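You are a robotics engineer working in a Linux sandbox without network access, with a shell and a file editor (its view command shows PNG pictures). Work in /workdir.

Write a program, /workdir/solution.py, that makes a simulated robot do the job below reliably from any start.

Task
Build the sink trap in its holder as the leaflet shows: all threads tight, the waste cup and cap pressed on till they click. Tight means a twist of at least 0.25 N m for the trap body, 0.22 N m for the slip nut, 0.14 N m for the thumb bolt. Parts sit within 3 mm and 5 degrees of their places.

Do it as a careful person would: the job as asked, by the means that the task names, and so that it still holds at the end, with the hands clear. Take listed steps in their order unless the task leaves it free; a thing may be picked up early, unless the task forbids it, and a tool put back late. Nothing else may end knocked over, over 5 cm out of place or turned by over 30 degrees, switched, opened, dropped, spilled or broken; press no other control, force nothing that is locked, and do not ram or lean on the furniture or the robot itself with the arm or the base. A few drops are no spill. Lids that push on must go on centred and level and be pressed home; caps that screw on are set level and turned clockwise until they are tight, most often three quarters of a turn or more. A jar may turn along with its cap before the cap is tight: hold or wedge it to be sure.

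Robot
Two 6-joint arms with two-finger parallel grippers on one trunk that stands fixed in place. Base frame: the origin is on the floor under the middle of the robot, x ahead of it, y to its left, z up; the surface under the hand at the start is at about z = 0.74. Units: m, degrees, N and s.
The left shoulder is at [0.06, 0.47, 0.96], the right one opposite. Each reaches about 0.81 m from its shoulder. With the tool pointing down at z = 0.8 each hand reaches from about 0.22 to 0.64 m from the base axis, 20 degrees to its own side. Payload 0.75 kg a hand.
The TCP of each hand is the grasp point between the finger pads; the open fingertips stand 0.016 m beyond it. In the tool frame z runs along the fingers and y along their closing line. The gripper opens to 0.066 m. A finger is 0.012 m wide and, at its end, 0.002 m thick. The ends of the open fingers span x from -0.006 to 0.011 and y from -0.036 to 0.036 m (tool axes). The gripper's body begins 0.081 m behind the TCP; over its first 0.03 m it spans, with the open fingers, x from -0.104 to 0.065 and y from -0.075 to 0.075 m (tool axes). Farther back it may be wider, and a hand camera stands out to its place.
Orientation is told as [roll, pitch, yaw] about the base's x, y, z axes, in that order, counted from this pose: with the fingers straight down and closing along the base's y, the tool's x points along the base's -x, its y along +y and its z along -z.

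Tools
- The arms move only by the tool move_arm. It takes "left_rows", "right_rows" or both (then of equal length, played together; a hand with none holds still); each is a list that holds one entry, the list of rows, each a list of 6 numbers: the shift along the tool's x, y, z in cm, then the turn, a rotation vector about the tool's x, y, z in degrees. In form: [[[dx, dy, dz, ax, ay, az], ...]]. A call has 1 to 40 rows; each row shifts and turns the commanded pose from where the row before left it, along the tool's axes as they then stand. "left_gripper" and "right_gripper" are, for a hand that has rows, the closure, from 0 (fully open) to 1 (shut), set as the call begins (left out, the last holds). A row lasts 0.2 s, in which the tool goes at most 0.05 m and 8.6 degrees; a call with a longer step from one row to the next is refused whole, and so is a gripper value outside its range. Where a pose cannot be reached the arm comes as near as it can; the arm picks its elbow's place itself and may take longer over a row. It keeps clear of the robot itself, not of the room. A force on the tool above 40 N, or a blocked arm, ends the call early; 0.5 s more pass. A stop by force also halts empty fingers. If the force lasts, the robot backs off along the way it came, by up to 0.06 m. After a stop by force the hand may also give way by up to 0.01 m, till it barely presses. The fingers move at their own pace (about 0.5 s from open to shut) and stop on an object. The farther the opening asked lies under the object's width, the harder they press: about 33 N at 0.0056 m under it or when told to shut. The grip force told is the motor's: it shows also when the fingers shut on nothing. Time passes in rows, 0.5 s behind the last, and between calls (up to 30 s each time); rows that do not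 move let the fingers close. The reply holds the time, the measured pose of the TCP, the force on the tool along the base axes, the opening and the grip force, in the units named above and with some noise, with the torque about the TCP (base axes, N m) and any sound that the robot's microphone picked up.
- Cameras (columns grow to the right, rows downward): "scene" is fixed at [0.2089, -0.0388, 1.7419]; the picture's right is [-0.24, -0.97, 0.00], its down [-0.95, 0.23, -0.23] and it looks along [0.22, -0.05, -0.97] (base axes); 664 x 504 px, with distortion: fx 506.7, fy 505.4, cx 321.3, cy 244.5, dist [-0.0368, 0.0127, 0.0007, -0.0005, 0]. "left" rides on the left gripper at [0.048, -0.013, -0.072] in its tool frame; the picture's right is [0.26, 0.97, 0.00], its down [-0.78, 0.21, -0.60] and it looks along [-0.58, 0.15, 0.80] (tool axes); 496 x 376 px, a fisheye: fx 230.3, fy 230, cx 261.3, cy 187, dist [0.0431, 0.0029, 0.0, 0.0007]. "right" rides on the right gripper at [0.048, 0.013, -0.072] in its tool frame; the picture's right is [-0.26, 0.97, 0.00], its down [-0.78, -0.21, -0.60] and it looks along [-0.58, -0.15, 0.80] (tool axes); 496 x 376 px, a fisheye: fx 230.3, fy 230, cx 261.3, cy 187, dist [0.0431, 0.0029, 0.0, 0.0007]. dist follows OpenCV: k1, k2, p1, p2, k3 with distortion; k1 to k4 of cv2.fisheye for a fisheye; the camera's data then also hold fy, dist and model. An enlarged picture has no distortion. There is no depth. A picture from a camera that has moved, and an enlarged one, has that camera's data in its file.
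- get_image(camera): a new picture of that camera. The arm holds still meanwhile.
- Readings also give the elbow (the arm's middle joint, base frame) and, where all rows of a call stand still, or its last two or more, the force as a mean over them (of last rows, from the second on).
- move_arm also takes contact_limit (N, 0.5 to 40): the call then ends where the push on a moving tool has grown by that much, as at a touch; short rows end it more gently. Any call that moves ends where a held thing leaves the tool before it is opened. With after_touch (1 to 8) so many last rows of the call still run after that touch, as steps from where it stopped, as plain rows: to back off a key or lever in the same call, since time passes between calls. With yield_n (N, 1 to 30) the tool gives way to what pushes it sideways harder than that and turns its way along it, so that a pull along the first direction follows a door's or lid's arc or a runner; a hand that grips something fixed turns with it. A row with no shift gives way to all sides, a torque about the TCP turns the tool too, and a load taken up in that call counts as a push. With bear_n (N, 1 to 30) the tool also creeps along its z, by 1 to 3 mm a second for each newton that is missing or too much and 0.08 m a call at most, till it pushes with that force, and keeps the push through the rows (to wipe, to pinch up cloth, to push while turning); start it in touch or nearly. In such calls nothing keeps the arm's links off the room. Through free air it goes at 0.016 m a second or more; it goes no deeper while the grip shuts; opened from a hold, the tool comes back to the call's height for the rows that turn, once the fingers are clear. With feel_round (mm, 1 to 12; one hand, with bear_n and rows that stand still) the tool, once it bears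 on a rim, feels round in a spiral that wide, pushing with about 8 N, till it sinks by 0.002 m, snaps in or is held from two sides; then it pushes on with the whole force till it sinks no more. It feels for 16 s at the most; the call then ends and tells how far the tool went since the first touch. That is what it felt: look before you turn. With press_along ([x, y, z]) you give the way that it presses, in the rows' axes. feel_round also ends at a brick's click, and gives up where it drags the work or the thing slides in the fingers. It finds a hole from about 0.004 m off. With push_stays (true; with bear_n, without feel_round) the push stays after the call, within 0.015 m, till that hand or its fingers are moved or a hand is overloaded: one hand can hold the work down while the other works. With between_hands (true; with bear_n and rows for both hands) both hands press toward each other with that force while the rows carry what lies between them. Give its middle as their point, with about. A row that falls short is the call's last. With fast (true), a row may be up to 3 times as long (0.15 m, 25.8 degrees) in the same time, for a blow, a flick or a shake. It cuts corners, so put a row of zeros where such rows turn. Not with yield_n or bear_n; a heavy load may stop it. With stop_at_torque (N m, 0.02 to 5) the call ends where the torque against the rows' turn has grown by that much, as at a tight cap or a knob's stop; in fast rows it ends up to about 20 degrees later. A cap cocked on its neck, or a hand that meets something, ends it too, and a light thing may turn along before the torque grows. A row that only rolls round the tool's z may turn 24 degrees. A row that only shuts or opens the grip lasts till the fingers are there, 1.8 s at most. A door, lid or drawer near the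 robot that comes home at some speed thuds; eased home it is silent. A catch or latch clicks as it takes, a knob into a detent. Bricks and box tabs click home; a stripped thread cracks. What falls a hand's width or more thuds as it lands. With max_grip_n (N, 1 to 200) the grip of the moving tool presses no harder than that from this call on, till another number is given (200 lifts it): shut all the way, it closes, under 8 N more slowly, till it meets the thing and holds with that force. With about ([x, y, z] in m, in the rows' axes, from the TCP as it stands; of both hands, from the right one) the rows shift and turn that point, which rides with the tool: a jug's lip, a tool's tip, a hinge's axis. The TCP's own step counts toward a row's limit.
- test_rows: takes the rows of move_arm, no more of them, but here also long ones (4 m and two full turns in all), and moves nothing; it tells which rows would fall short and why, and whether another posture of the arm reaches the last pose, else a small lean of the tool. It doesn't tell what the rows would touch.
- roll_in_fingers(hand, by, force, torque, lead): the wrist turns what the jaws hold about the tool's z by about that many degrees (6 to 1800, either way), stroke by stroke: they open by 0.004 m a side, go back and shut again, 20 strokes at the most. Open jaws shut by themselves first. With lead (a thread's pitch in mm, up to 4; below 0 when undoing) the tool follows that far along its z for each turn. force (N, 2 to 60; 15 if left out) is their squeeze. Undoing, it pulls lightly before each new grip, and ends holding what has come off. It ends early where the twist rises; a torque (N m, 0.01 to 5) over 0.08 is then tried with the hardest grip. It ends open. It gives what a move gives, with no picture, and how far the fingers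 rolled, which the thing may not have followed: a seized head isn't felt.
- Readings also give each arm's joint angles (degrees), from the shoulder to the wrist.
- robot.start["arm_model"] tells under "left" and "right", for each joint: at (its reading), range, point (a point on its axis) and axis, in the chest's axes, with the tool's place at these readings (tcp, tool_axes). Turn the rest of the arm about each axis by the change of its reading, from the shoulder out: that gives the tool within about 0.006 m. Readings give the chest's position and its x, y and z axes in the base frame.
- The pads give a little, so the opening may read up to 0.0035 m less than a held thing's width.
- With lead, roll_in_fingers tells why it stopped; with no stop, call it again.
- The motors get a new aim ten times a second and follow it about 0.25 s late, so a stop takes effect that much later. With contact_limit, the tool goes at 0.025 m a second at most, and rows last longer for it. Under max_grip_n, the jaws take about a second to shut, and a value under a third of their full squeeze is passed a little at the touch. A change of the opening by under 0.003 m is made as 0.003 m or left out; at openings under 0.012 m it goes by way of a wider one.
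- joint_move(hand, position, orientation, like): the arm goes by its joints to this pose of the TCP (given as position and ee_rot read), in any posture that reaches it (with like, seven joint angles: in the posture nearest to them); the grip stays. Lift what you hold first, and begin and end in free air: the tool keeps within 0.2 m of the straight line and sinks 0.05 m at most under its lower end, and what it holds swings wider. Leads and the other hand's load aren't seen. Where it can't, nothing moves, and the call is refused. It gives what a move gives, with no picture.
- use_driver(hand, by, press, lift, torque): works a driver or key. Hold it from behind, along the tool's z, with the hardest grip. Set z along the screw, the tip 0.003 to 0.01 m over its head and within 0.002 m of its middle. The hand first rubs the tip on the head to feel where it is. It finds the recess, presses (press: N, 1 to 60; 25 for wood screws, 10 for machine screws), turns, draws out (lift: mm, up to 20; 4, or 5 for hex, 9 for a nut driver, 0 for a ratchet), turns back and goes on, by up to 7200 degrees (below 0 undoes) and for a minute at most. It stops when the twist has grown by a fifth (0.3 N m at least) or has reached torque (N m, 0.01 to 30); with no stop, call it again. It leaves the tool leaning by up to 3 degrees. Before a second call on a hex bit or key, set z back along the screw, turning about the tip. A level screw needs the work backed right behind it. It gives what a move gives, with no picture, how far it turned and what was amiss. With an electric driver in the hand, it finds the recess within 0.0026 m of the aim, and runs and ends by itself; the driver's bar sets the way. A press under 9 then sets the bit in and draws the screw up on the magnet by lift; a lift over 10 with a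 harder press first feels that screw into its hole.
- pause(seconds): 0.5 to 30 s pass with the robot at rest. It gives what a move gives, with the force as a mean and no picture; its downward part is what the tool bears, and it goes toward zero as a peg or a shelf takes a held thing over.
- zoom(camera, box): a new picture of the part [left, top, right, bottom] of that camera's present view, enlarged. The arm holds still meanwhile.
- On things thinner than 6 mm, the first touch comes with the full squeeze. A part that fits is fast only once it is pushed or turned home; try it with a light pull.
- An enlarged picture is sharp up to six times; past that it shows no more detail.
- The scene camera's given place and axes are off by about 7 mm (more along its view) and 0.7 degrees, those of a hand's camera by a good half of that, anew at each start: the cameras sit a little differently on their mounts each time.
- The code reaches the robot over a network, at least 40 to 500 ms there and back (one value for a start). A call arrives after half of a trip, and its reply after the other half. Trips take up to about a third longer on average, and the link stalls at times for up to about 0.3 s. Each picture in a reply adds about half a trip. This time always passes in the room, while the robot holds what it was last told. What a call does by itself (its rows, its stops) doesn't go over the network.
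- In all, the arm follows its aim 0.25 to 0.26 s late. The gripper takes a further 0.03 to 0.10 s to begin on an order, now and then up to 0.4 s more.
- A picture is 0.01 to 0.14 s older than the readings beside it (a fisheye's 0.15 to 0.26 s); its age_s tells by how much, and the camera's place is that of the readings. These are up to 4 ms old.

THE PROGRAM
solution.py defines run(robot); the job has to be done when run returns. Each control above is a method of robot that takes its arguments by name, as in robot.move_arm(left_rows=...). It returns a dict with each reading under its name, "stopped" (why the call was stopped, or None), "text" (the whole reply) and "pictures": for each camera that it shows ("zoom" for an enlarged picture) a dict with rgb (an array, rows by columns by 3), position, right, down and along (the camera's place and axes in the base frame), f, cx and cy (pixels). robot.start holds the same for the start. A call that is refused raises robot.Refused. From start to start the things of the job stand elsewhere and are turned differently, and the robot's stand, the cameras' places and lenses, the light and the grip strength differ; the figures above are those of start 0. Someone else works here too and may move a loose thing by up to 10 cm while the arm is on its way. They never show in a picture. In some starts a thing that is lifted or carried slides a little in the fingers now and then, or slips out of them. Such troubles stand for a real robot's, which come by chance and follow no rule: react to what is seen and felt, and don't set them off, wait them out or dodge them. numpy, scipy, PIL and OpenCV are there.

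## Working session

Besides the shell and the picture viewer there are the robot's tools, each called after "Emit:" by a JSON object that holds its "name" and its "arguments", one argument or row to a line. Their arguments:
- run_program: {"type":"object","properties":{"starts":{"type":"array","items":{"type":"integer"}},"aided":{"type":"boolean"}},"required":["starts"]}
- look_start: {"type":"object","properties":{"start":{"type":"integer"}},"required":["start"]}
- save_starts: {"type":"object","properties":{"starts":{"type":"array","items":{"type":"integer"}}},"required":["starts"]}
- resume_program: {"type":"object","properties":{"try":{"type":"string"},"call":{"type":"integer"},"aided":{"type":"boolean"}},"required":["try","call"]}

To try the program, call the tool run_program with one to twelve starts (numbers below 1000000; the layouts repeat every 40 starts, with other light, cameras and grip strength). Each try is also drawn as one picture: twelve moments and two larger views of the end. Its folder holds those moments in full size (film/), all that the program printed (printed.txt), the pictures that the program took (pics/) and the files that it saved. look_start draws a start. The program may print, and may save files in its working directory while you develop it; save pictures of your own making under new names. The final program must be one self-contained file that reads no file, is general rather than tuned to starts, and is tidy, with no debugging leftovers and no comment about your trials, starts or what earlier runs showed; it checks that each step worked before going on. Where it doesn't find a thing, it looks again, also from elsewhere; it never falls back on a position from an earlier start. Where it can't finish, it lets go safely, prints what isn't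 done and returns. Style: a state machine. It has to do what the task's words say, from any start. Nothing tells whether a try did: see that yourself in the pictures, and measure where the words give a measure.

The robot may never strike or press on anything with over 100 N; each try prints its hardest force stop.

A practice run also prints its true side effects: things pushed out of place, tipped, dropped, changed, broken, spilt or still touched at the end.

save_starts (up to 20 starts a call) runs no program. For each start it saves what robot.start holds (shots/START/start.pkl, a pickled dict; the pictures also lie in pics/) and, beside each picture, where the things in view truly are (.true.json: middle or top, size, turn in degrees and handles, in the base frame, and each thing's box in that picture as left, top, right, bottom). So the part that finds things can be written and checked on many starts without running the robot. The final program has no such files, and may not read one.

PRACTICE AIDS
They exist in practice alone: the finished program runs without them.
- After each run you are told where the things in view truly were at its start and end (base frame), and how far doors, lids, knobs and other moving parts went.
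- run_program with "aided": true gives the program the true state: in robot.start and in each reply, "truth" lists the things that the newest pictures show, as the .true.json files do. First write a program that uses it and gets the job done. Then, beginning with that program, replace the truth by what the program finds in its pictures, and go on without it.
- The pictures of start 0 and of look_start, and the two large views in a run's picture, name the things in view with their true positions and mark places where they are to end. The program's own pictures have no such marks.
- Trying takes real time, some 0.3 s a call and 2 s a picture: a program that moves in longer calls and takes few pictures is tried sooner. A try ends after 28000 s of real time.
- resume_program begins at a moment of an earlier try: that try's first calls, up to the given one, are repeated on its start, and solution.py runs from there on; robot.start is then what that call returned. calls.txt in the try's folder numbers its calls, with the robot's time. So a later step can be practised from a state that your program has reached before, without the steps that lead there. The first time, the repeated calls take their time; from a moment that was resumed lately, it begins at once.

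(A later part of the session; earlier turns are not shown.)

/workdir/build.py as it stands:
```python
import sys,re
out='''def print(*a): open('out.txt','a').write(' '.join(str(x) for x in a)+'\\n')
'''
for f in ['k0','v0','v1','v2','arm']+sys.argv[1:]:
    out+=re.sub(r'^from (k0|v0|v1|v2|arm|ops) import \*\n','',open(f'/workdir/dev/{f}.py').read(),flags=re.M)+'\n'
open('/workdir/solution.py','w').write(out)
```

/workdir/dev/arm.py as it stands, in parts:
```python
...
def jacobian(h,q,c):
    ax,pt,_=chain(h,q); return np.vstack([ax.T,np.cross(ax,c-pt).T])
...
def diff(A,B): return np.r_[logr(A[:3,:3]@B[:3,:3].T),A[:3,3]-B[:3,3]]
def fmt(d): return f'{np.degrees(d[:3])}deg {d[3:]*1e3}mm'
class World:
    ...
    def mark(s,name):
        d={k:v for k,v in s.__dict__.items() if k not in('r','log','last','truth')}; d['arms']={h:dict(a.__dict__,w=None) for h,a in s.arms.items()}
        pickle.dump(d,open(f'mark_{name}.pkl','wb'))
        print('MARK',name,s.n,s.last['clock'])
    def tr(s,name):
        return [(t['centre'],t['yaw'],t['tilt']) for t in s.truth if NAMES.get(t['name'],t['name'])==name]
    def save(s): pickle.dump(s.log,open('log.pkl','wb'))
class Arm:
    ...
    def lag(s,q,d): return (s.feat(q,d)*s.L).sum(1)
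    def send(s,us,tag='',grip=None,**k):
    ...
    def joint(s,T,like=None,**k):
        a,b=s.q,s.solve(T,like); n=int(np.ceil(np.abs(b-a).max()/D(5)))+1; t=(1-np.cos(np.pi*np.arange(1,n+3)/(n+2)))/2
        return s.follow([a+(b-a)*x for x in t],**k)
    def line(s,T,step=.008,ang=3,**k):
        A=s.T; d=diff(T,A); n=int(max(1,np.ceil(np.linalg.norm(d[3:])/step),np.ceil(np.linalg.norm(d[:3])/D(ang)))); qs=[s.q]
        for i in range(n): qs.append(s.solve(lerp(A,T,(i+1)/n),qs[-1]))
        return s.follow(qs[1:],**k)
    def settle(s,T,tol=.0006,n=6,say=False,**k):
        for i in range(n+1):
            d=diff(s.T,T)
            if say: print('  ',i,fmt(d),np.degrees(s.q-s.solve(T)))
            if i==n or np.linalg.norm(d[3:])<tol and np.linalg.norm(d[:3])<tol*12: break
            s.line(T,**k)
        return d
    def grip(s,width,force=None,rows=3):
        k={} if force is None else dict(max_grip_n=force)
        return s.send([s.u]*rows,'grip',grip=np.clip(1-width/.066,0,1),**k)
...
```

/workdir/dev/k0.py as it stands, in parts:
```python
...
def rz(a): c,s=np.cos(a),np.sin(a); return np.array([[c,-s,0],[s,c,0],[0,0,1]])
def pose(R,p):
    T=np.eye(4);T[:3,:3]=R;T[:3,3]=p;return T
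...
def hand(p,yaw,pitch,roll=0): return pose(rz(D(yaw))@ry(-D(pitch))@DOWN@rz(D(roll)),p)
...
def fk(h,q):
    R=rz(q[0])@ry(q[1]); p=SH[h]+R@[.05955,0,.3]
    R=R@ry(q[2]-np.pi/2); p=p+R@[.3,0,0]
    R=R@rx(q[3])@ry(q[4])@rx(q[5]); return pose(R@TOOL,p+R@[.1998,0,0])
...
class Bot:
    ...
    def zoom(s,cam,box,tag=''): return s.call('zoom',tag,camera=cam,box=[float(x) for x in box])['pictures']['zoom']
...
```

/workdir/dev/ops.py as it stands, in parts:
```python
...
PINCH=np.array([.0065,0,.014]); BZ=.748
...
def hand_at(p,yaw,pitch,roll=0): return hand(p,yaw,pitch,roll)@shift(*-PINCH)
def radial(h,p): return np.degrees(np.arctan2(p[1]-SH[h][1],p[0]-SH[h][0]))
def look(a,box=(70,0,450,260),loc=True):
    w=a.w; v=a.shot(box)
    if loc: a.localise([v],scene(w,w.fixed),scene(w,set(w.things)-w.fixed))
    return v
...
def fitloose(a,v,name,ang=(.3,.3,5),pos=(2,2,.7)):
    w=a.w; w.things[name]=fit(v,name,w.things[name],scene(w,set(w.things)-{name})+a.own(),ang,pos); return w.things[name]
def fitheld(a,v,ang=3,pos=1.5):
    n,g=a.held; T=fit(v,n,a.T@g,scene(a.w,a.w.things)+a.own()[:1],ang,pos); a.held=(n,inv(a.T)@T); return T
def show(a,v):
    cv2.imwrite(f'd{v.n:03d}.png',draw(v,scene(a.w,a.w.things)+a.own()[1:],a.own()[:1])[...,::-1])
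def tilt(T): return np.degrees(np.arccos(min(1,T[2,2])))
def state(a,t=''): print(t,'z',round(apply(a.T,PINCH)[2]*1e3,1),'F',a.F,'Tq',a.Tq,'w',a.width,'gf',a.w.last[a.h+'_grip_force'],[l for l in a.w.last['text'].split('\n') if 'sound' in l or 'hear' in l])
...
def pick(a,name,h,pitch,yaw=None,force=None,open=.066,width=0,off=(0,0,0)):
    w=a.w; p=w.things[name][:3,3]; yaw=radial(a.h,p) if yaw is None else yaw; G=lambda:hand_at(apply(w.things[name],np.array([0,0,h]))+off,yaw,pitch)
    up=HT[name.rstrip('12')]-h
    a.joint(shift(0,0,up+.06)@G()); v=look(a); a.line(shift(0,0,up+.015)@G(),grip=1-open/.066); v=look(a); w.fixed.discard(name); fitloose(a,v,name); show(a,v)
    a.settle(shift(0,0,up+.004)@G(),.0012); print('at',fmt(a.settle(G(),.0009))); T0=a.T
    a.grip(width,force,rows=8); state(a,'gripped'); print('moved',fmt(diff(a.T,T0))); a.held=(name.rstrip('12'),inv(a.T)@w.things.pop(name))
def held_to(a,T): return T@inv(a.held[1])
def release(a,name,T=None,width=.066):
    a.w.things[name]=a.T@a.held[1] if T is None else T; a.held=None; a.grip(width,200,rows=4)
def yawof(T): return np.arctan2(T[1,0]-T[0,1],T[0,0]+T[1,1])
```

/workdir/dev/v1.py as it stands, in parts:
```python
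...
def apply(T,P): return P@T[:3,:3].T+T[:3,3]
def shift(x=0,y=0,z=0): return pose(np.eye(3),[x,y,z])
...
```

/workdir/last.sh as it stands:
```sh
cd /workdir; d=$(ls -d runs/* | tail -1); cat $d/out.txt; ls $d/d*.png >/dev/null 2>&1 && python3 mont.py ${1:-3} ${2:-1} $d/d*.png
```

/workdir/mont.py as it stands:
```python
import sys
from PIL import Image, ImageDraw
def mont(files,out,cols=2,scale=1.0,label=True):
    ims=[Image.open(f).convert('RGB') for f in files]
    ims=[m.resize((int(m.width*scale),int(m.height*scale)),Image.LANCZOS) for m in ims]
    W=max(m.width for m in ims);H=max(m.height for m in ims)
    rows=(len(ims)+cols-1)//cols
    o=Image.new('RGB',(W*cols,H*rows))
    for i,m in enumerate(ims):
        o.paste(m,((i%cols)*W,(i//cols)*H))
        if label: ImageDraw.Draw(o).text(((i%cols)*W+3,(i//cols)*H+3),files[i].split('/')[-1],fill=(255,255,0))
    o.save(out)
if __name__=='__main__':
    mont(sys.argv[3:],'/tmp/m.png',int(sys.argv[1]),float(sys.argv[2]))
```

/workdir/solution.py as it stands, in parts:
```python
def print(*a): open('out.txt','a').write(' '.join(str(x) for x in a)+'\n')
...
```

```bash
sh /workdir/last.sh 4 .9
```

```text
mount left [ 0.17  0.06 -0.53]deg [ 1.84  5.98 -6.75]mm 0.8870967741935484
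mount right [ 0.24 -0.1  -0.05]deg [ 1.9  -0.72 -3.42]mm 0.8709677419354839
loc left #7 q=0.88 n=586 [-1.53 -0.64  1.01]deg [-3.23 -4.08  1.09]mm
MARK a 7 12.1
loc left #9 q=0.89 n=451 [ 0.07 -0.08 -0.17]deg [-0.8   0.25 -0.8 ]mm
loc left #11 q=0.86 n=359 [ 0.14  0.07 -0.03]deg [-0.64 -0.57  0.18]mm
fit sed #11 q=0.83 n=215 [ 0.18  0.14 -0.84]deg [-0.44  0.21  0.32]mm sd [0.21 0.19 0.92]deg [0.17 0.14 0.26]mm
at [ 0.03 -0.01 -0.34]deg [-1.04 -0.87 -0.59]mm
gripped z 782.2 F [-0.4  0.2 -0.7] Tq [ 0.02  0.02 -0.01] w 0.0559 gf 31.1 []
moved [ 0.05 -0.11  0.46]deg [1.02 1.6  0.43]mm
loc left #24 q=0.87 n=363 [-0.02  0.02  0.07]deg [-0.02  0.08 -0.42]mm
fit sed #24 q=0.82 n=217 [ 0.34 -0.14  1.1 ]deg [0.35 0.83 0.56]mm sd [0.24 0.21 0.88]deg [0.17 0.14 0.15]mm
[([0.553, 0.11, 0.824], -90.0, 0)]
loc left #26 q=0.87 n=496 [-0.3  -0.08 -0.01]deg [-0.05 -0.3   0.74]mm
fit sed #26 q=0.83 n=212 [ 0.08 -0.04  0.65]deg [0.03 0.1  0.01]mm sd [0.24 0.21 0.86]deg [0.17 0.14 0.15]mm
[-0.18 -0.28 -0.11]deg [ 0.76 -0.77  1.07]mm [([0.503, -0.016, 0.808], -91.0, 0)]
loc left #33 q=0.87 n=475 [ 0.07  0.04 -0.01]deg [-0.27 -0.02 -0.14]mm
fit sed #33 q=0.83 n=217 [-0.14 -0.04 -0.19]deg [-0.04 -0.12  0.08]mm sd [0.23 0.21 0.79]deg [0.16 0.13 0.15]mm
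[-0.12 -0.05 -0.03]deg [-0.02 -0.3   0.19]mm [([0.503, -0.016, 0.808], -90.0, 0)]
MARK b 39 65.0
0.028 [ 0.15  0.03 -0.08]deg [ 0.9   1.4  -2.01]mm [([0.504, -0.014, 0.802], -90.0, 0)]
 z 807.2 F [-0.8  1.1 -0.1] Tq [0.01 0.03 0.01] w 0.0559 gf 30.8 []
0.025 [-0.03  0.09  0.05]deg [-0.11  0.73 -0.63]mm [([0.503, -0.014, 0.8], -90.0, 0)]
 z 805.6 F [-3.2  2.9 -0.2] Tq [-0.03 -0.07 -0.04] w 0.0559 gf 31.0 []
0.022 [ 0.18 -0.05  0.03]deg [0.66 0.84 1.06]mm [([0.504, -0.014, 0.799], -90.0, 0)]
 z 804.2 F [-4.7  5.3 -1.6] Tq [-0.1  -0.02  0.01] w 0.0559 gf 31.3 []
0.019 [0.16 0.01 0.06]deg [0.56 0.66 0.78]mm [([0.503, -0.014, 0.795], -90.0, 0)]
 z 801.0 F [-2.9  1.  -0.7] Tq [-0.04 -0.03  0.01] w 0.0559 gf 30.9 []
0.016 [-0.04  0.    0.06]deg [ 0.58 -0.14  0.09]mm [([0.503, -0.015, 0.792], -90.0, 0)]
 z 797.3 F [ 0.1  0.8 -0.4] Tq [-0.03  0.    0.01] w 0.0559 gf 31.1 []
0.013 [ 0.3  -0.02  0.03]deg [ 0.04  1.27 -1.3 ]mm [([0.503, -0.014, 0.788], -90.0, 0)]
 z 792.9 F [-2.2  2.8 -1.6] Tq [-0.07 -0.08 -0.04] w 0.0559 gf 30.5 []
0.01 [-0.02 -0.06  0.02]deg [0.65 0.23 2.65]mm [([0.504, -0.015, 0.788], -90.0, 0)]
 z 793.8 F [-1.6  0.2 -1. ] Tq [-0.11 -0.05 -0.01] w 0.0559 gf 30.4 []
0.007 [-0.23 -0.39 -0.03]deg [1.19 0.44 3.49]mm [([0.504, -0.015, 0.786], -90.0, 0)]
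 z 791.7 F [-2.2  1.7  3.1] Tq [ 0.12 -0.07  0.1 ] w 0.0559 gf 30.9 []
0.004 [-0.18 -0.32  0.08]deg [ 1.61 -0.61  6.8 ]mm [([0.504, -0.016, 0.786], -90.0, 0)]
 z 792.0 F [ 1.  -1.6  4.2] Tq [0.09 0.04 0.12] w 0.0559 gf 31.0 []
0.001 [-0.36 -0.55 -0.04]deg [ 1.94 -1.06  9.78]mm [([0.504, -0.016, 0.786], -90.0, 1)]
 z 792.0 F [-6.6  7.4  1.4] Tq [-0.05 -0.08 -0.03] w 0.0559 gf 31.1 []
-0.002 [-0.45 -0.62 -0.1 ]deg [ 2.73 -2.08 12.26]mm [([0.505, -0.017, 0.786], -90.0, 1)]
 z 791.4 F [-6.6  6.7  7.1] Tq [ 0.07  0.02 -0.05] w 0.0559 gf 31.3 []
loc left #51 q=0.87 n=457 [-0.1   0.01  0.09]deg [-0.88  0.53  0.12]mm
fit sed #51 q=0.85 n=190 [1.32 1.86 0.32]deg [-1.74  1.15  0.19]mm sd [0.29 0.26 1.52]deg [0.2  0.17 0.14]mm
loc left #54 q=0.88 n=509 [ 0.07 -0.08  0.01]deg [0.14 0.25 0.06]mm
fit sed #54 q=0.84 n=197 [-0.54 -0.9   0.14]deg [ 0.03 -0.09 -0.14]mm sd [0.36 0.32 0.85]deg [0.21 0.18 0.29]mm
[502.7  -15.53 758.49] [([0.504, -0.016, 0.786], -90.0, 0)]
MARK c 54 88.3
```

View /tmp/m.png

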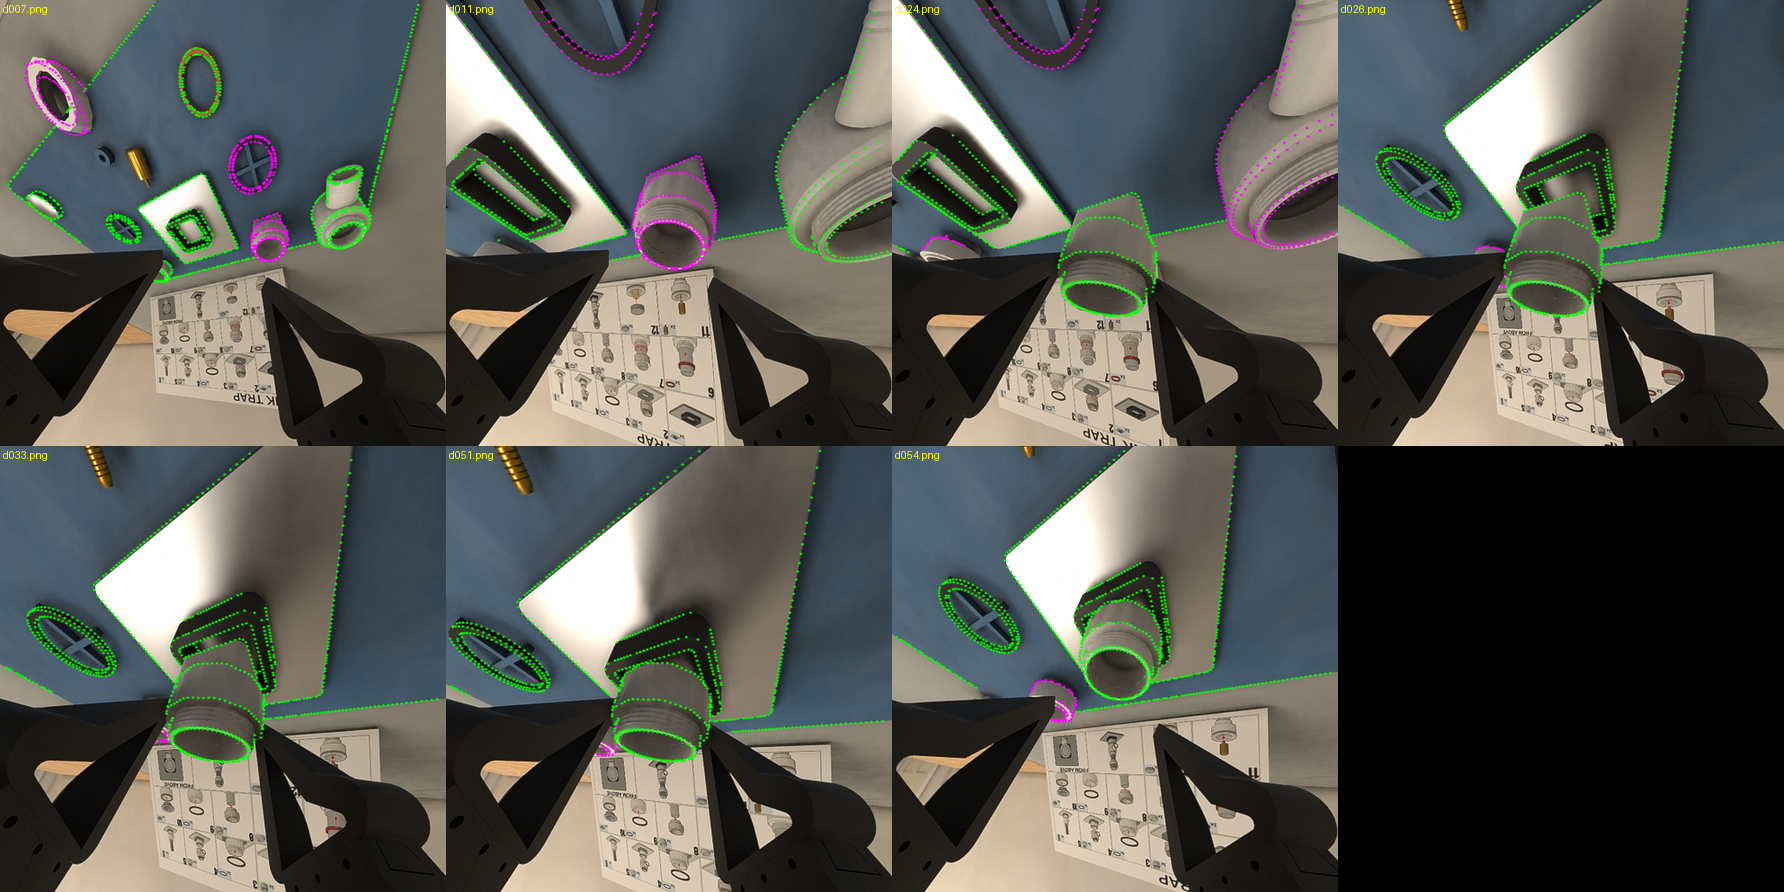

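```bash
cd /workdir; cat > dev/x7.py <<'EOF'
def run(robot):
    w=World(robot,'/workdir/runs/013_start4/mark_c.pkl'); L,R=w.arms['left'],w.arms['right']
    try:
        K0=np.array([43,265,227,10.4,37,10.4]); rec=[]
        a=R
        for p,pitch in (([.45,-.42,.74],20),([.62,-.40,.74],40)):
            T=hand_at(p,0,pitch); a.joint(shift(0,0,.05)@T,grip=1); a.line(shift(0,0,.015)@T)
            for i in range(12):
                g=shift(0,0,-.004)@a.T; a.line(g,learn=False)
                if diff(a.T,g)[5]>.003: break
            state(a,'touch')
            for F in [(0,0,-5),(0,0,-10),(0,0,-20),(0,0,-30),(6,0,-20),(-6,0,-20),(0,6,-20),(0,-6,-20),(0,0,-20),(0,0,-10),(0,0,0)]:
                q=a.q; J=jacobian(a.h,q,apply(fk(a.h,q),PINCH)); u=q+a.lag(q,0*q)+J[3:].T@F/K0
                a.send([a.u+(u-a.u)*t for t in(.33,.66,1)]+[u]*12); state(a,str(F)); q=a.q
                rec.append((a.u-q-a.lag(q,0*q),-jacobian(a.h,q,fk(a.h,q)[:3,3]).T@np.r_[a.Tq,a.F])); print('   ',np.degrees(rec[-1][0]),rec[-1][1],apply(a.T,PINCH)*1e3)
            a.line(shift(0,0,.06)@T)
        d,t=map(np.array,zip(*rec)); print('K',(d*t).sum(0)/(d*d).sum(0))
        a.joint(hand([.42,-.42,1.0],0,10),grip=0)
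        a=L
        pick(a,'ring1',.001,30,width=.056); w.mark('d')
        for wd in (.053,.05,.045):
            a.grip(wd,rows=6); state(a,wd); v=look(a); fitheld(a,v); show(a,v); print(w.tr('ring'))
        a.line(shift(0,0,.03)@a.T); state(a); v=look(a); fitheld(a,v); show(a,v); print(w.tr('ring'))
        a.grip(0,rows=6); state(a); v=look(a); fitheld(a,v); show(a,v); print(w.tr('ring'))
    finally: w.save()
EOF
python3 build.py ops x7
```

```text
(no output)
```

Emit:
{"name": "resume_program", "arguments": {
  "try": "013_start4",
  "call": 54,
  "aided": true
}}

```text
start 4: the program ran to its end; ended at 240 s after 57 calls; force stops 0; side effects: none; picture: runs/014_start4/film.png
truly, at the start (base frame, m): sediment cup middle [0.553, 0.11, 0.776], turned -90.0 degrees; sealing ring middle [0.458, 0.11, 0.757], turned -90.0 degrees; dip tube middle [0.338, 0.184, 0.795], turned -66.0 degrees; red washer middle [0.377, 0.082, 0.751], turned 8.0 degrees; sealing ring middle [0.458, -0.14, 0.757], turned -90.0 degrees; waste strainer middle [0.554, -0.291, 0.754], turned 92.0 degrees; trap body middle [0.538, 0.205, 0.782], turned -90.0 degrees; slip nut middle [0.324, -0.06, 0.757], turned -32.0 degrees; waste cup middle [0.553, -0.14, 0.768], turned -90.0 degrees; thumb bolt middle [0.402, -0.028, 0.758], turned 80.0 degrees; waste cap middle [0.372, -0.243, 0.755], turned -166.0 degrees; blue work board middle [0.468, -0.015, 0.751], turned -90.0 degrees; trap holder middle [0.503, -0.015, 0.762], turned -90.0 degrees
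truly, at the end (base frame, m): sediment cup middle [0.504, -0.016, 0.786], turned -90.0 degrees; sealing ring middle [0.461, 0.109, 0.757], turned -88.0 degrees; dip tube middle [0.338, 0.184, 0.795], turned -67.0 degrees; red washer middle [0.377, 0.082, 0.751], turned 8.0 degrees; sealing ring middle [0.458, -0.14, 0.757], turned -90.0 degrees; waste strainer middle [0.555, -0.291, 0.754], turned 91.0 degrees; trap body middle [0.538, 0.204, 0.782], turned -90.0 degrees; slip nut middle [0.324, -0.06, 0.757], turned -32.0 degrees; waste cup middle [0.553, -0.141, 0.768], turned -90.0 degrees; thumb bolt middle [0.403, -0.026, 0.758], turned 71.0 degrees; waste cap middle [0.372, -0.243, 0.755], turned -166.0 degrees; blue work board middle [0.468, -0.015, 0.751], turned -90.0 degrees; trap holder middle [0.504, -0.016, 0.762], turned -90.0 degrees; sink trap leaflet middle [0.76, -0.09, 0.873], turned -89.0 degrees
```

```bash
sh /workdir/last.sh 3 1
```

```text
touch z 743.5 F [-4.9 -5.   9.4] Tq [-0.04  0.01  0.04] w 0.0 gf 23.1 []
(0, 0, -5) z 743.7 F [ 1.3 -1.4  3.1] Tq [ 0.03 -0.1   0.01] w 0.0 gf 23.7 []
    [-0.04  0.46  0.27  0.22  0.42  0.4 ] [0.62 1.53 1.22 0.09 0.41 0.  ] [ 447.66 -402.05  743.68]
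(0, 0, -10) z 743.5 F [ 2.4 -1.1  4.8] Tq [ 0.06 -0.17  0.01] w 0.0 gf 22.6 []
    [-0.08  0.83  0.71 -0.08  0.3   0.82] [ 0.58  2.5   2.16  0.1   0.8  -0.01] [ 446.66 -402.08  743.47]
(0, 0, -20) z 743.4 F [ 7.2 -0.2  9.4] Tq [ 0.07 -0.22  0.04] w 0.0 gf 23.8 []
    [-0.11  1.8   1.22 -0.59  0.56  1.09] [0.53 5.32 5.37 0.19 2.02 0.02] [ 443.63 -402.09  743.38]
(0, 0, -30) z 743.2 F [13.2  1.7 14.9] Tq [ 0.05 -0.35 -0.01] w 0.0 gf 22.8 []
    [-0.07  2.66  1.57 -0.14  1.57  0.81] [ 0.26  8.81  9.44  0.22  3.62 -0.02] [ 440.25 -402.23  743.2 ]
(6, 0, -20) z 743.1 F [-3.7  2.  14.6] Tq [-0.02  0.25  0.02] w 0.0 gf 23.3 []
    [-0.43  1.39  0.28 -0.64  0.06  1.31] [-1.04  4.77  1.35 -0.08  0.06  0.02] [ 440.33 -402.49  743.08]
(-6, 0, -20) z 743.3 F [12.8 -0.3 14.9] Tq [ 0.01 -0.31  0.06] w 0.0 gf 23.1 []
    [0.24 2.2  1.84 0.5  1.35 0.01] [0.93 8.53 8.98 0.4  3.32 0.06] [ 434.53 -402.33  743.27]
(0, 6, -20) z 743.0 F [  2.8 -13.1  15.2] Tq [-0.15 -0.06  0.07] w 0.0 gf 22.9 []
    [ 1.54  1.64  0.92  1.72 -0.16 -0.04] [5.03 5.76 3.   0.97 0.27 0.11] [ 429.83 -393.09  742.98]
(0, -6, -20) z 743.0 F [ 4.1 12.8 13.4] Tq [ 0.28 -0.07 -0.03] w 0.0 gf 23.2 []
    [-2.27  1.85  1.1  -0.35  0.9  -0.52] [-4.42  6.54  5.85 -0.72  2.43 -0.1 ] [ 427.16 -400.52  742.96]
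(0, 0, -20) z 743.1 F [8.7 1.  9.5] Tq [ 0.08 -0.14 -0.04] w 0.0 gf 23.0 []
    [-0.05  1.66  1.    0.79  1.04 -0.19] [ 0.28  5.49  5.98  0.14  2.2  -0.06] [ 426.73 -400.61  743.14]
(0, 0, -10) z 743.1 F [ 3.5 -2.9  7.1] Tq [-0.07  0.1   0.  ] w 0.0 gf 23.6 []
    [-0.23  0.78  0.6   1.    0.21 -0.59] [1.32 3.12 2.55 0.32 0.57 0.02] [ 426.15 -400.31  743.11]
(0, 0, 0) z 743.6 F [-0.1 -0.5 -1.2] Tq [0.02 0.01 0.02] w 0.0 gf 22.9 []
    [-0.35  0.07  0.03  0.52 -0.14 -0.  ] [ 0.16 -0.5  -0.34  0.02 -0.11  0.02] [ 425.94 -398.81  743.59]
touch z 743.3 F [-2.2 -0.8  5.8] Tq [-0.11 -0.02 -0.06] w 0.0 gf 23.0 []
(0, 0, -5) z 743.3 F [-0.1 -0.2  2.7] Tq [-0.05 -0.02  0.02] w 0.0 gf 23.4 []
    [-0.11  0.57  0.47  1.4   0.2  -1.3 ] [ 0.08  1.51  0.82  0.07 -0.12  0.05] [ 622.3  -386.02  743.28]
(0, 0, -10) z 743.5 F [ 4.6 -1.6  6.3] Tq [ 0.01 -0.11  0.02] w 0.0 gf 23.1 []
    [-0.11  1.28  0.81 -1.08 -0.24  1.7 ] [ 1.26  4.52  3.75  0.13 -0.58  0.01] [ 621.91 -384.59  743.5 ]
(0, 0, -20) z 743.3 F [ 9.4 -1.1 11.5] Tq [-0.04 -0.25  0.04] w 0.0 gf 23.4 []
    [ 0.17  2.51  1.49  2.34 -0.13 -1.5 ] [ 1.37  8.55  7.38  0.28 -0.84  0.07] [ 621.42 -384.71  743.35]
(0, 0, -30) z 743.3 F [14.4 -1.  16.7] Tq [-0.12 -0.37 -0.01] w 0.0 gf 23.2 []
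    [ 0.24  3.73  2.41  0.16 -0.35  0.69] [ 1.78 12.58 11.05  0.36 -1.1   0.09] [ 621.14 -384.92  743.29]
(6, 0, -20) z 743.3 F [ 1.4  1.4 12.3] Tq [-0.07 -0.12 -0.04] w 0.0 gf 23.3 []
    [-0.48  2.27  1.03 -6.01  0.46  6.47] [-0.62  7.36  4.64  0.11  0.18  0.02] [ 620.51 -384.77  743.35]
(-6, 0, -20) z 743.4 F [12.2 -1.5 12.9] Tq [-0.19 -0.3  -0.07] w 0.0 gf 23.3 []
    [ 0.68  2.95  1.81  2.34  0.02 -1.71] [ 1.94  9.88  8.89  0.25 -0.8   0.08] [ 618.66 -384.43  743.45]
(0, 6, -20) z 743.7 F [  2.6 -14.   15.6] Tq [-0.36 -0.1  -0.08] w 0.0 gf 23.3 []
    [ 2.89  2.81  0.9  -4.59 -1.17  5.59] [ 8.03  8.7   4.88  0.24 -2.96  0.17] [ 612.46 -366.51  743.74]
(0, -6, -20) z 743.2 F [-0.7 15.2 14.9] Tq [ 0.22 -0.03  0.01] w 0.0 gf 23.3 []
    [-3.35  2.83  1.13 -5.02  1.64  4.75] [-8.39  8.73  5.5  -0.06  3.51 -0.13] [ 610.88 -380.03  743.15]
(0, 0, -20) z 743.3 F [ 9.3  1.8 11. ] Tq [-0.02 -0.26 -0.01] w 0.0 gf 23.0 []
    [ 0.01  2.51  1.51 -2.73  0.68  3.37] [-0.15  8.26  7.38  0.15  0.82  0.02] [ 610.2  -380.18  743.26]
(0, 0, -10) z 743.7 F [4.8 0.4 4.9] Tq [ 0.07 -0.17  0.13] w 0.0 gf 23.0 []
    [-0.03  1.28  0.84 -4.32  0.32  4.88] [0.08 3.86 3.58 0.14 0.56 0.07] [ 610.05 -380.16  743.67]
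(0, 0, 0) z 743.9 F [ 0.  -0.2 -0.9] Tq [ 0.    0.03 -0.06] w 0.0 gf 23.5 []
    [-0.01  0.03 -0.   -1.2   0.07  1.7 ] [ 0.17 -0.53 -0.32 -0.05 -0.12 -0.05] [ 610.03 -379.81  743.93]
K [144.27 190.26 276.36   0.59 129.2    0.26]
loc left #93 q=0.87 n=406 [ 0.07  0.01 -0.36]deg [ 0.82 -1.4  -0.37]mm
loc left #95 q=0.89 n=347 [-0.02  0.08  0.13]deg [ 0.02 -0.42  0.1 ]mm
fit ring1 #95 q=0.89 n=167 [0.02 0.02 0.  ]deg [ 0.01  0.   -0.03]mm sd [0.25 0.25 5.  ]deg [0.23 0.2  0.27]mm
at [-0.12 -0.06 -0.15]deg [-0.14 -0.44  0.17]mm
gripped z 756.5 F [-0.1 -1.1 -1.6] Tq [0.03 0.07 0.02] w 0.0559 gf 0.6 []
moved [-0.01  0.13  0.25]deg [-0.29  0.56 -0.15]mm
MARK d 101 225.6
0.053 z 757.1 F [ 2.6 -0.8 -0.2] Tq [0.07 0.1  0.02] w 0.0514 gf 0.7 []
loc left #103 q=0.88 n=107 [0.01 0.05 0.04]deg [ 0.02  0.14 -0.17]mm
fit ring #103 q=0.75 n=148 [ 0.45 -0.05  0.  ]deg [1.45 0.94 0.36]mm sd [0.44 0.43 3.  ]deg [0.38 0.36 0.37]mm
[([0.46, 0.109, 0.757], -87.0, 0), ([0.458, -0.14, 0.757], -90.0, 0)]
0.05 z 756.8 F [ 1.6 -2.2  0.5] Tq [ 0.07  0.01 -0.03] w 0.0488 gf 1.6 []
loc left #105 q=0.89 n=100 [-0.01  0.02  0.  ]deg [-0.04  0.02  0.03]mm
fit ring #105 q=0.72 n=144 [-0.95  0.17 -0.  ]deg [ 1.02  0.23 -0.71]mm sd [0.49 0.43 3.  ]deg [0.41 0.38 0.41]mm
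[([0.46, 0.109, 0.757], -87.0, 0), ([0.458, -0.14, 0.757], -90.0, 0)]
0.045 z 756.9 F [ 1.  -1.7  0.3] Tq [0.01 0.03 0.02] w 0.0451 gf 0.2 []
loc left #107 q=0.88 n=91 [-0.01  0.    0.01]deg [-0.02 -0.02  0.02]mm
fit ring #107 q=0.68 n=139 [ 0.45 -1.07  0.01]deg [ 1.56  0.43 -0.48]mm sd [0.55 0.46 3.  ]deg [0.43 0.38 0.42]mm
[([0.46, 0.109, 0.757], -87.0, 0), ([0.458, -0.14, 0.757], -90.0, 0)]
 z 788.9 F [ 1.2 -1.3 -0.1] Tq [0.08 0.07 0.  ] w 0.0448 gf 0.0 []
loc left #109 q=0.89 n=131 [ 0.   -0.07 -0.02]deg [-0.58  0.26 -0.1 ]mm
fit ring #109 q=0.49 n=139 [1.59 0.07 0.06]deg [-0.24  1.4  -1.19]mm sd [0.63 0.58 3.  ]deg [0.5  0.48 0.53]mm
[([0.461, 0.109, 0.757], -88.0, 0), ([0.458, -0.14, 0.757], -90.0, 0)]
 z 788.5 F [ 0.5 -1.3  0.5] Tq [ 0.13  0.04 -0.02] w 0.0 gf 24.3 []
loc left #111 q=0.85 n=208 [-0.13 -0.04  0.03]deg [ 0.01  0.2  -0.23]mm
fit ring #111 q=0.43 n=102 [-0.61 -0.41 -0.03]deg [-0.25  0.02  1.  ]mm sd [0.87 0.97 3.  ]deg [0.49 0.46 0.5 ]mm
[([0.461, 0.109, 0.757], -88.0, 0), ([0.458, -0.14, 0.757], -90.0, 0)]
```

View /tmp/m.png

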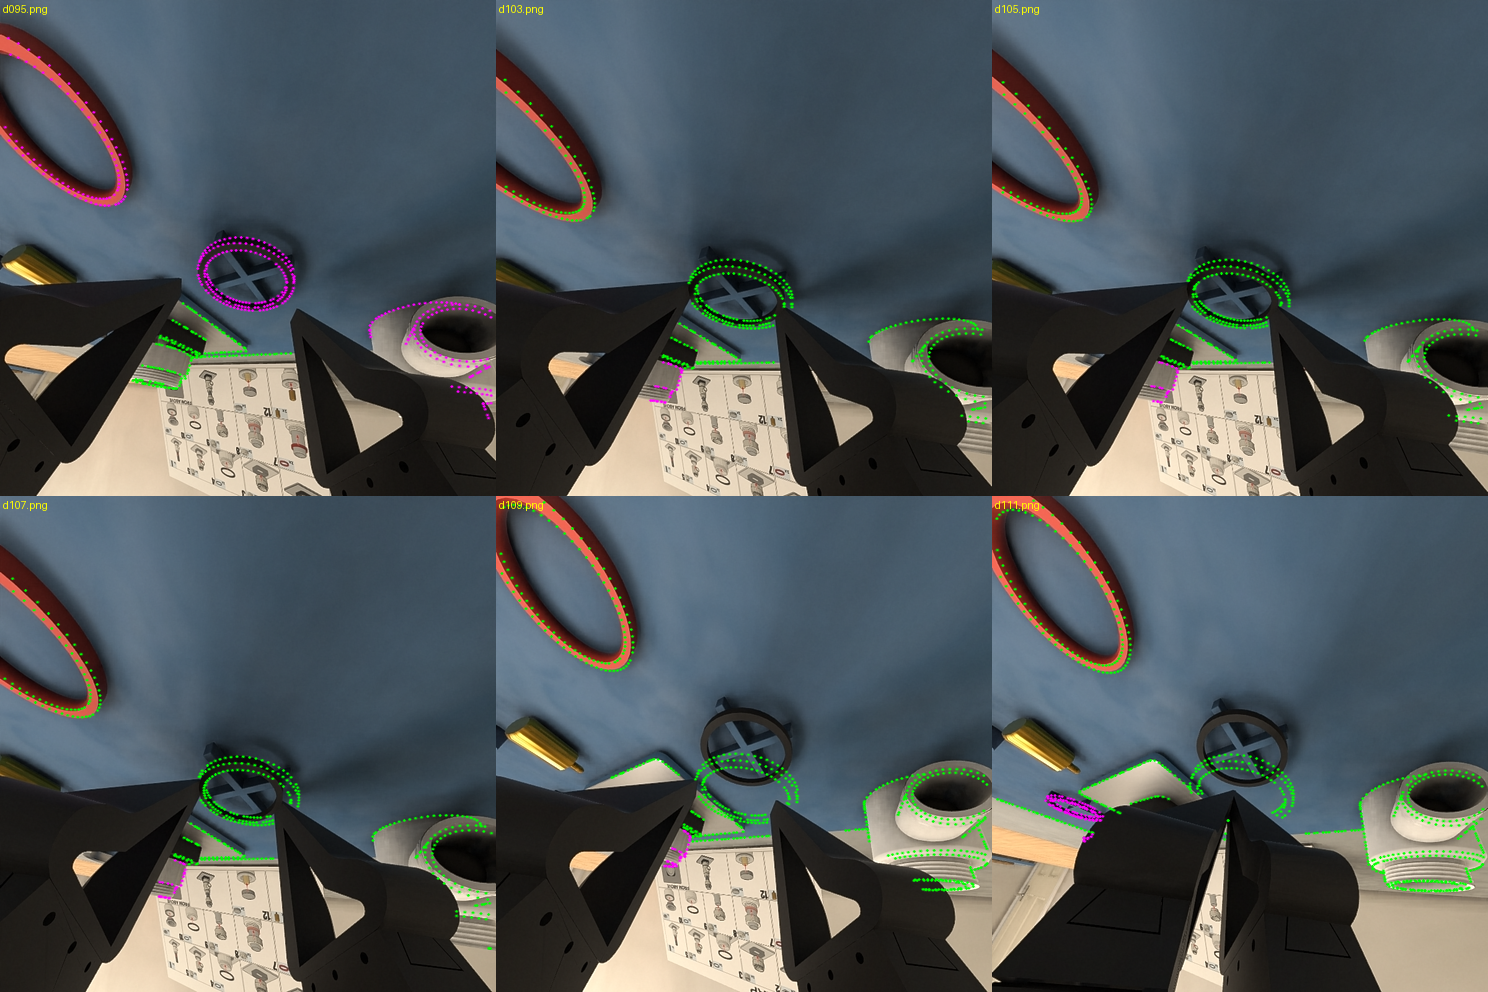

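```bash
cd /workdir; ls runs/014_start4/pics | tail -14; python3 -c "
import cv2,glob,numpy as np
f=sorted(glob.glob('runs/014_start4/pics/*zoom.png'))[-5:-1]
ims=[cv2.resize((255*(cv2.imread(x)[190:360,160:330]/255.)**.55).astype('uint8'),None,fx=2.8,fy=2.8,interpolation=cv2.INTER_CUBIC) for x in f]
cv2.imwrite('/tmp/m.png',np.hstack(ims))"
```

```text
121_zoom.json
121_zoom.png
124_zoom.json
124_zoom.png
133_zoom.json
133_zoom.png
135_zoom.json
135_zoom.png
137_zoom.json
137_zoom.png
139_zoom.json
139_zoom.png
142_zoom.json
142_zoom.png
```

View /tmp/m.png

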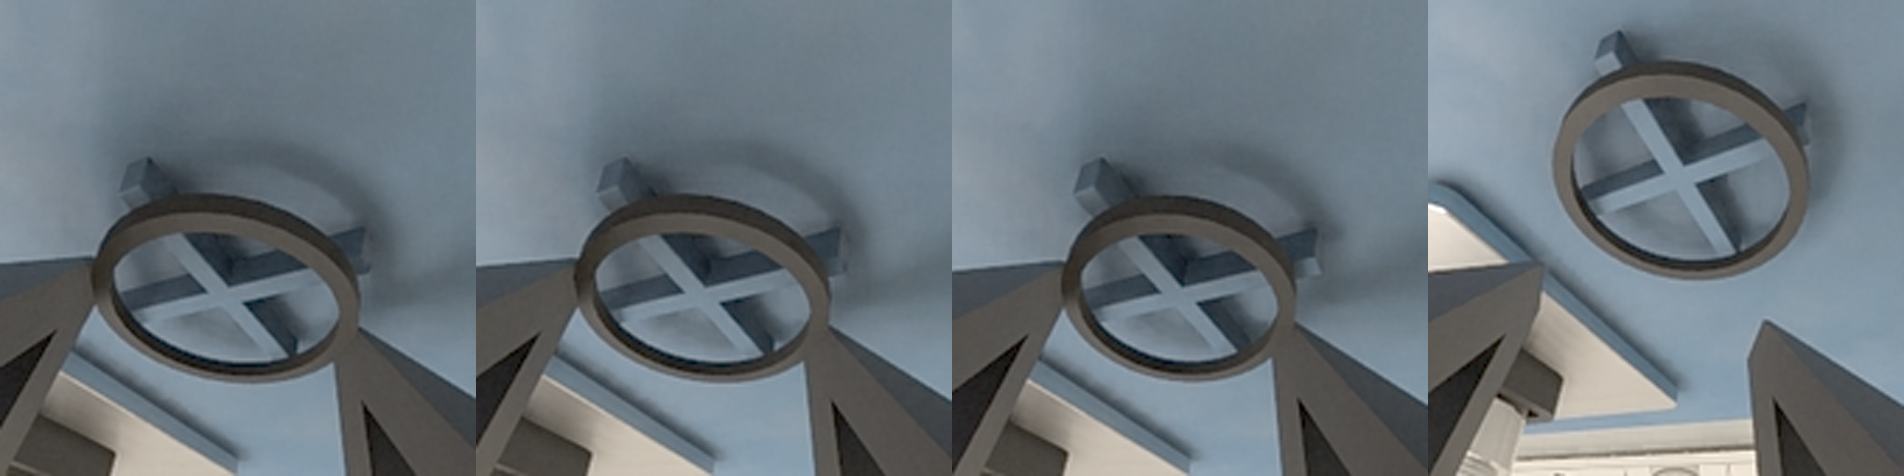

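```bash
cd /workdir
cat >> dev/ops.py <<'EOF'
KJ=np.array([145,190,270,30,130,15.])
def press(a,F,Tq=(0,0,0),rows=6,at=None,**k):
    q=a.q; J=jacobian(a.h,q,apply(fk(a.h,q),PINCH) if at is None else at); u=q+a.lag(q,0*q)+J.T@np.r_[Tq,F]/KJ
    return a.send([a.u+(u-a.u)*t for t in(.33,.66,1)]+[u]*rows,**k)
def hover(a,goal,n=2,tol=.0006,target=None,draw=True):
    for i in range(n):
        v=look(a); fitheld(a,v)
        if draw and i==n-1: show(a,v)
        print('hover',fmt(a.settle(held_to(a,goal),tol)))
def upright(a,p): return pose(rz(yawof(a.T@a.held[1])),p)
EOF
cat > dev/x8.py <<'EOF'
def run(robot):
    w=World(robot,'/workdir/runs/013_start4/mark_c.pkl'); L,R=w.arms['left'],w.arms['right']
    try:
        a=L; yaw=radial('left',w.things['ring1'][:3,3])
        pick(a,'ring1',.0025,30,open=.016,off=rz(D(yaw))@[0,.0265,0]); a.line(shift(0,0,.03)@a.T); state(a); v=look(a); T=fitheld(a,v,5); show(a,v); print(w.tr('ring'),tilt(T))
        a.line(shift(0,0,.06)@a.T); top=apply(w.things['sed'],np.array([0,0,.056]))
        goal=upright(a,top+[0,0,.012]); a.line(held_to(a,goal),step=.02); hover(a,goal,1); goal[2,3]-=.009; hover(a,goal,2); w.mark('d')
        goal[2,3]-=.003; a.settle(held_to(a,goal),n=1); state(a); v=look(a); fitheld(a,v); show(a,v); print(w.tr('ring'))
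        release(a,'ring1',pose(np.eye(3),top-[0,0,.012]),.014); a.line(shift(0,0,.03)@a.T,grip=0); v=look(a); print(tilt(fitloose(a,v,'ring1',3,2)),w.tr('ring')); show(a,v); w.mark('e')
        pick(a,'body',.047,30); a.line(shift(0,0,.09)@a.T); v=look(a); T=fitheld(a,v); show(a,v); print(w.tr('body'),tilt(T))
        yaw=radial('left',top); G=hand_at(top+[0,0,.06],yaw+35,30); a.joint(G)
        goal=upright(a,top+[0,0,.012]); hover(a,goal,1); goal[2,3]-=.009; hover(a,goal,2); w.mark('f'); print(w.tr('body'))
    finally: w.save()
EOF
python3 build.py ops x8
```

```text
(no output)
```

Emit:
{"name": "resume_program", "arguments": {
  "try": "013_start4",
  "call": 54,
  "aided": true
}}

```text
start 4: the program ran to its end; ended at 194 s after 62 calls; force stops 0; side effects: bt body is still touched; picture: runs/015_start4/film.png
truly, at the start (base frame, m): sediment cup middle [0.553, 0.11, 0.776], turned -90.0 degrees; sealing ring middle [0.458, 0.11, 0.757], turned -90.0 degrees; dip tube middle [0.338, 0.184, 0.795], turned -66.0 degrees; red washer middle [0.377, 0.082, 0.751], turned 8.0 degrees; sealing ring middle [0.458, -0.14, 0.757], turned -90.0 degrees; waste strainer middle [0.554, -0.291, 0.754], turned 92.0 degrees; trap body middle [0.538, 0.205, 0.782], turned -90.0 degrees; slip nut middle [0.324, -0.06, 0.757], turned -32.0 degrees; waste cup middle [0.553, -0.14, 0.768], turned -90.0 degrees; thumb bolt middle [0.402, -0.028, 0.758], turned 80.0 degrees; waste cap middle [0.372, -0.243, 0.755], turned -166.0 degrees; blue work board middle [0.468, -0.015, 0.751], turned -90.0 degrees; trap holder middle [0.503, -0.015, 0.762], turned -90.0 degrees
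truly, at the end (base frame, m): sediment cup middle [0.504, -0.016, 0.786], turned -91.0 degrees; sealing ring middle [0.504, -0.016, 0.804], turned -88.0 degrees; dip tube middle [0.338, 0.184, 0.795], turned -67.0 degrees; red washer middle [0.377, 0.082, 0.751], turned 8.0 degrees; sealing ring middle [0.458, -0.14, 0.757], turned -90.0 degrees; waste strainer middle [0.555, -0.291, 0.754], turned 92.0 degrees; trap body middle [0.49, -0.02, 0.851], turned -74.0 degrees; slip nut middle [0.324, -0.06, 0.757], turned -32.0 degrees; waste cup middle [0.553, -0.141, 0.768], turned -90.0 degrees; thumb bolt middle [0.403, -0.026, 0.758], turned 71.0 degrees; waste cap middle [0.372, -0.243, 0.755], turned -166.0 degrees; trap holder middle [0.504, -0.016, 0.762], turned -90.0 degrees; blue work board middle [0.468, -0.015, 0.751], turned -90.0 degrees; sink trap leaflet middle [0.76, -0.09, 0.873], turned -89.0 degrees
```

```bash
sh /workdir/last.sh 4 .9 | grep -v '^loc.*q=0.[89]' | sed 's/ sd .*//'; cat /workdir/runs/015*/calls.txt | tail -2
```

```text
loc left #58 q=0.76 n=316 [-0.1   0.08 -0.02]deg [ 0.01 -0.01  0.02]mm
fit ring1 #58 q=0.89 n=154 [-0.02  0.02  0.  ]deg [ 0.01 -0.03 -0.05]mm
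at [-0.   -0.13  0.09]deg [0.31 0.49 0.31]mm
gripped z 758.7 F [ 0.7 -1.3 -0.1] Tq [ 0.03  0.02 -0.03] w 0.0022 gf 31.0 []
moved [-0.23  0.05  0.01]deg [ 0.14 -0.52  0.39]mm
 z 791.7 F [ 2.2 -2.   1.1] Tq [ 0.05  0.07 -0.02] w 0.0022 gf 31.4 []
fit ring #71 q=0.88 n=114 [-1.06  1.17 -0.02]deg [ 1.02 -0.57  1.22]mm
[([0.461, 0.108, 0.791], -88.0, 1), ([0.458, -0.14, 0.757], -90.0, 0)] 1.572459915801966
fit ring #74 q=0.89 n=117 [ 0.28 -0.2   0.  ]deg [ 0.05  0.05 -0.11]mm
hover [ 0.16 -0.11  0.28]deg [ 0.53 -0.1  -0.13]mm
fit ring #76 q=0.89 n=118 [ 0.06 -0.12 -0.  ]deg [ 0.01 -0.01 -0.02]mm
hover [0.22 0.05 0.17]deg [ 0.    0.15 -0.09]mm
fit ring #80 q=0.89 n=115 [ 0.16 -0.13 -0.  ]deg [ 0.01 -0.01 -0.11]mm
hover [ 0.37 -0.09  0.15]deg [-0.18 -0.    0.07]mm
MARK d 80 131.9
 z 817.8 F [ 4.  -4.4  1. ] Tq [0.07 0.13 0.01] w 0.0022 gf 31.1 []
fit ring #82 q=0.89 n=115 [ 0.03 -0.07  0.  ]deg [ 0.01 -0.   -0.02]mm
[([0.504, -0.018, 0.816], -88.0, 0), ([0.458, -0.14, 0.757], -90.0, 0)]
fit ring1 #85 q=0.87 n=101 [0.08 0.34 0.  ]deg [0.06 0.14 0.11]mm
0.3482333083049779 [([0.504, -0.016, 0.804], -88.0, 0), ([0.458, -0.14, 0.757], -90.0, 0)]
MARK e 85 140.0
fit body #89 q=0.82 n=303 [-0.07  0.21 -1.05]deg [-1.28  0.31 -0.68]mm
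at [-0.14 -0.17 -0.18]deg [ 1.27 -0.8   1.49]mm
gripped z 796.1 F [-1.2  1.9 -0.4] Tq [-0.05 -0.08  0.02] w 0.0559 gf 31.0 []
moved [0.04 0.09 0.  ]deg [ 0.05 -0.16  0.26]mm
fit body #101 q=0.78 n=316 [-0.7  -1.25 -1.23]deg [ 0.67 -0.89  1.13]mm
[([0.537, 0.204, 0.871], -90.0, 0)] 1.2424626808245205
fit body #103 q=0.80 n=318 [ 0.02  0.99 -0.05]deg [-0.46 -0.14 -1.19]mm
hover [-0.07  0.17  0.02]deg [-0.5   0.44 -1.17]mm
fit body #110 q=0.80 n=317 [-0.19 -0.15 -0.17]deg [ 0.12 -0.19  0.06]mm
hover [-0.25 -0.07 -0.02]deg [-0.29  0.04 -0.21]mm
fit body #116 q=0.80 n=321 [-0.03 -0.06  0.  ]deg [ 0.12 -0.06 -0.05]mm
hover [-0.26 -0.13  0.  ]deg [-0.36 -0.03 -0.14]mm
MARK f 116 193.3
[([0.49, -0.02, 0.851], -74.0, 0)]
115 193.3 s move_arm
116 193.5 s zoom
```

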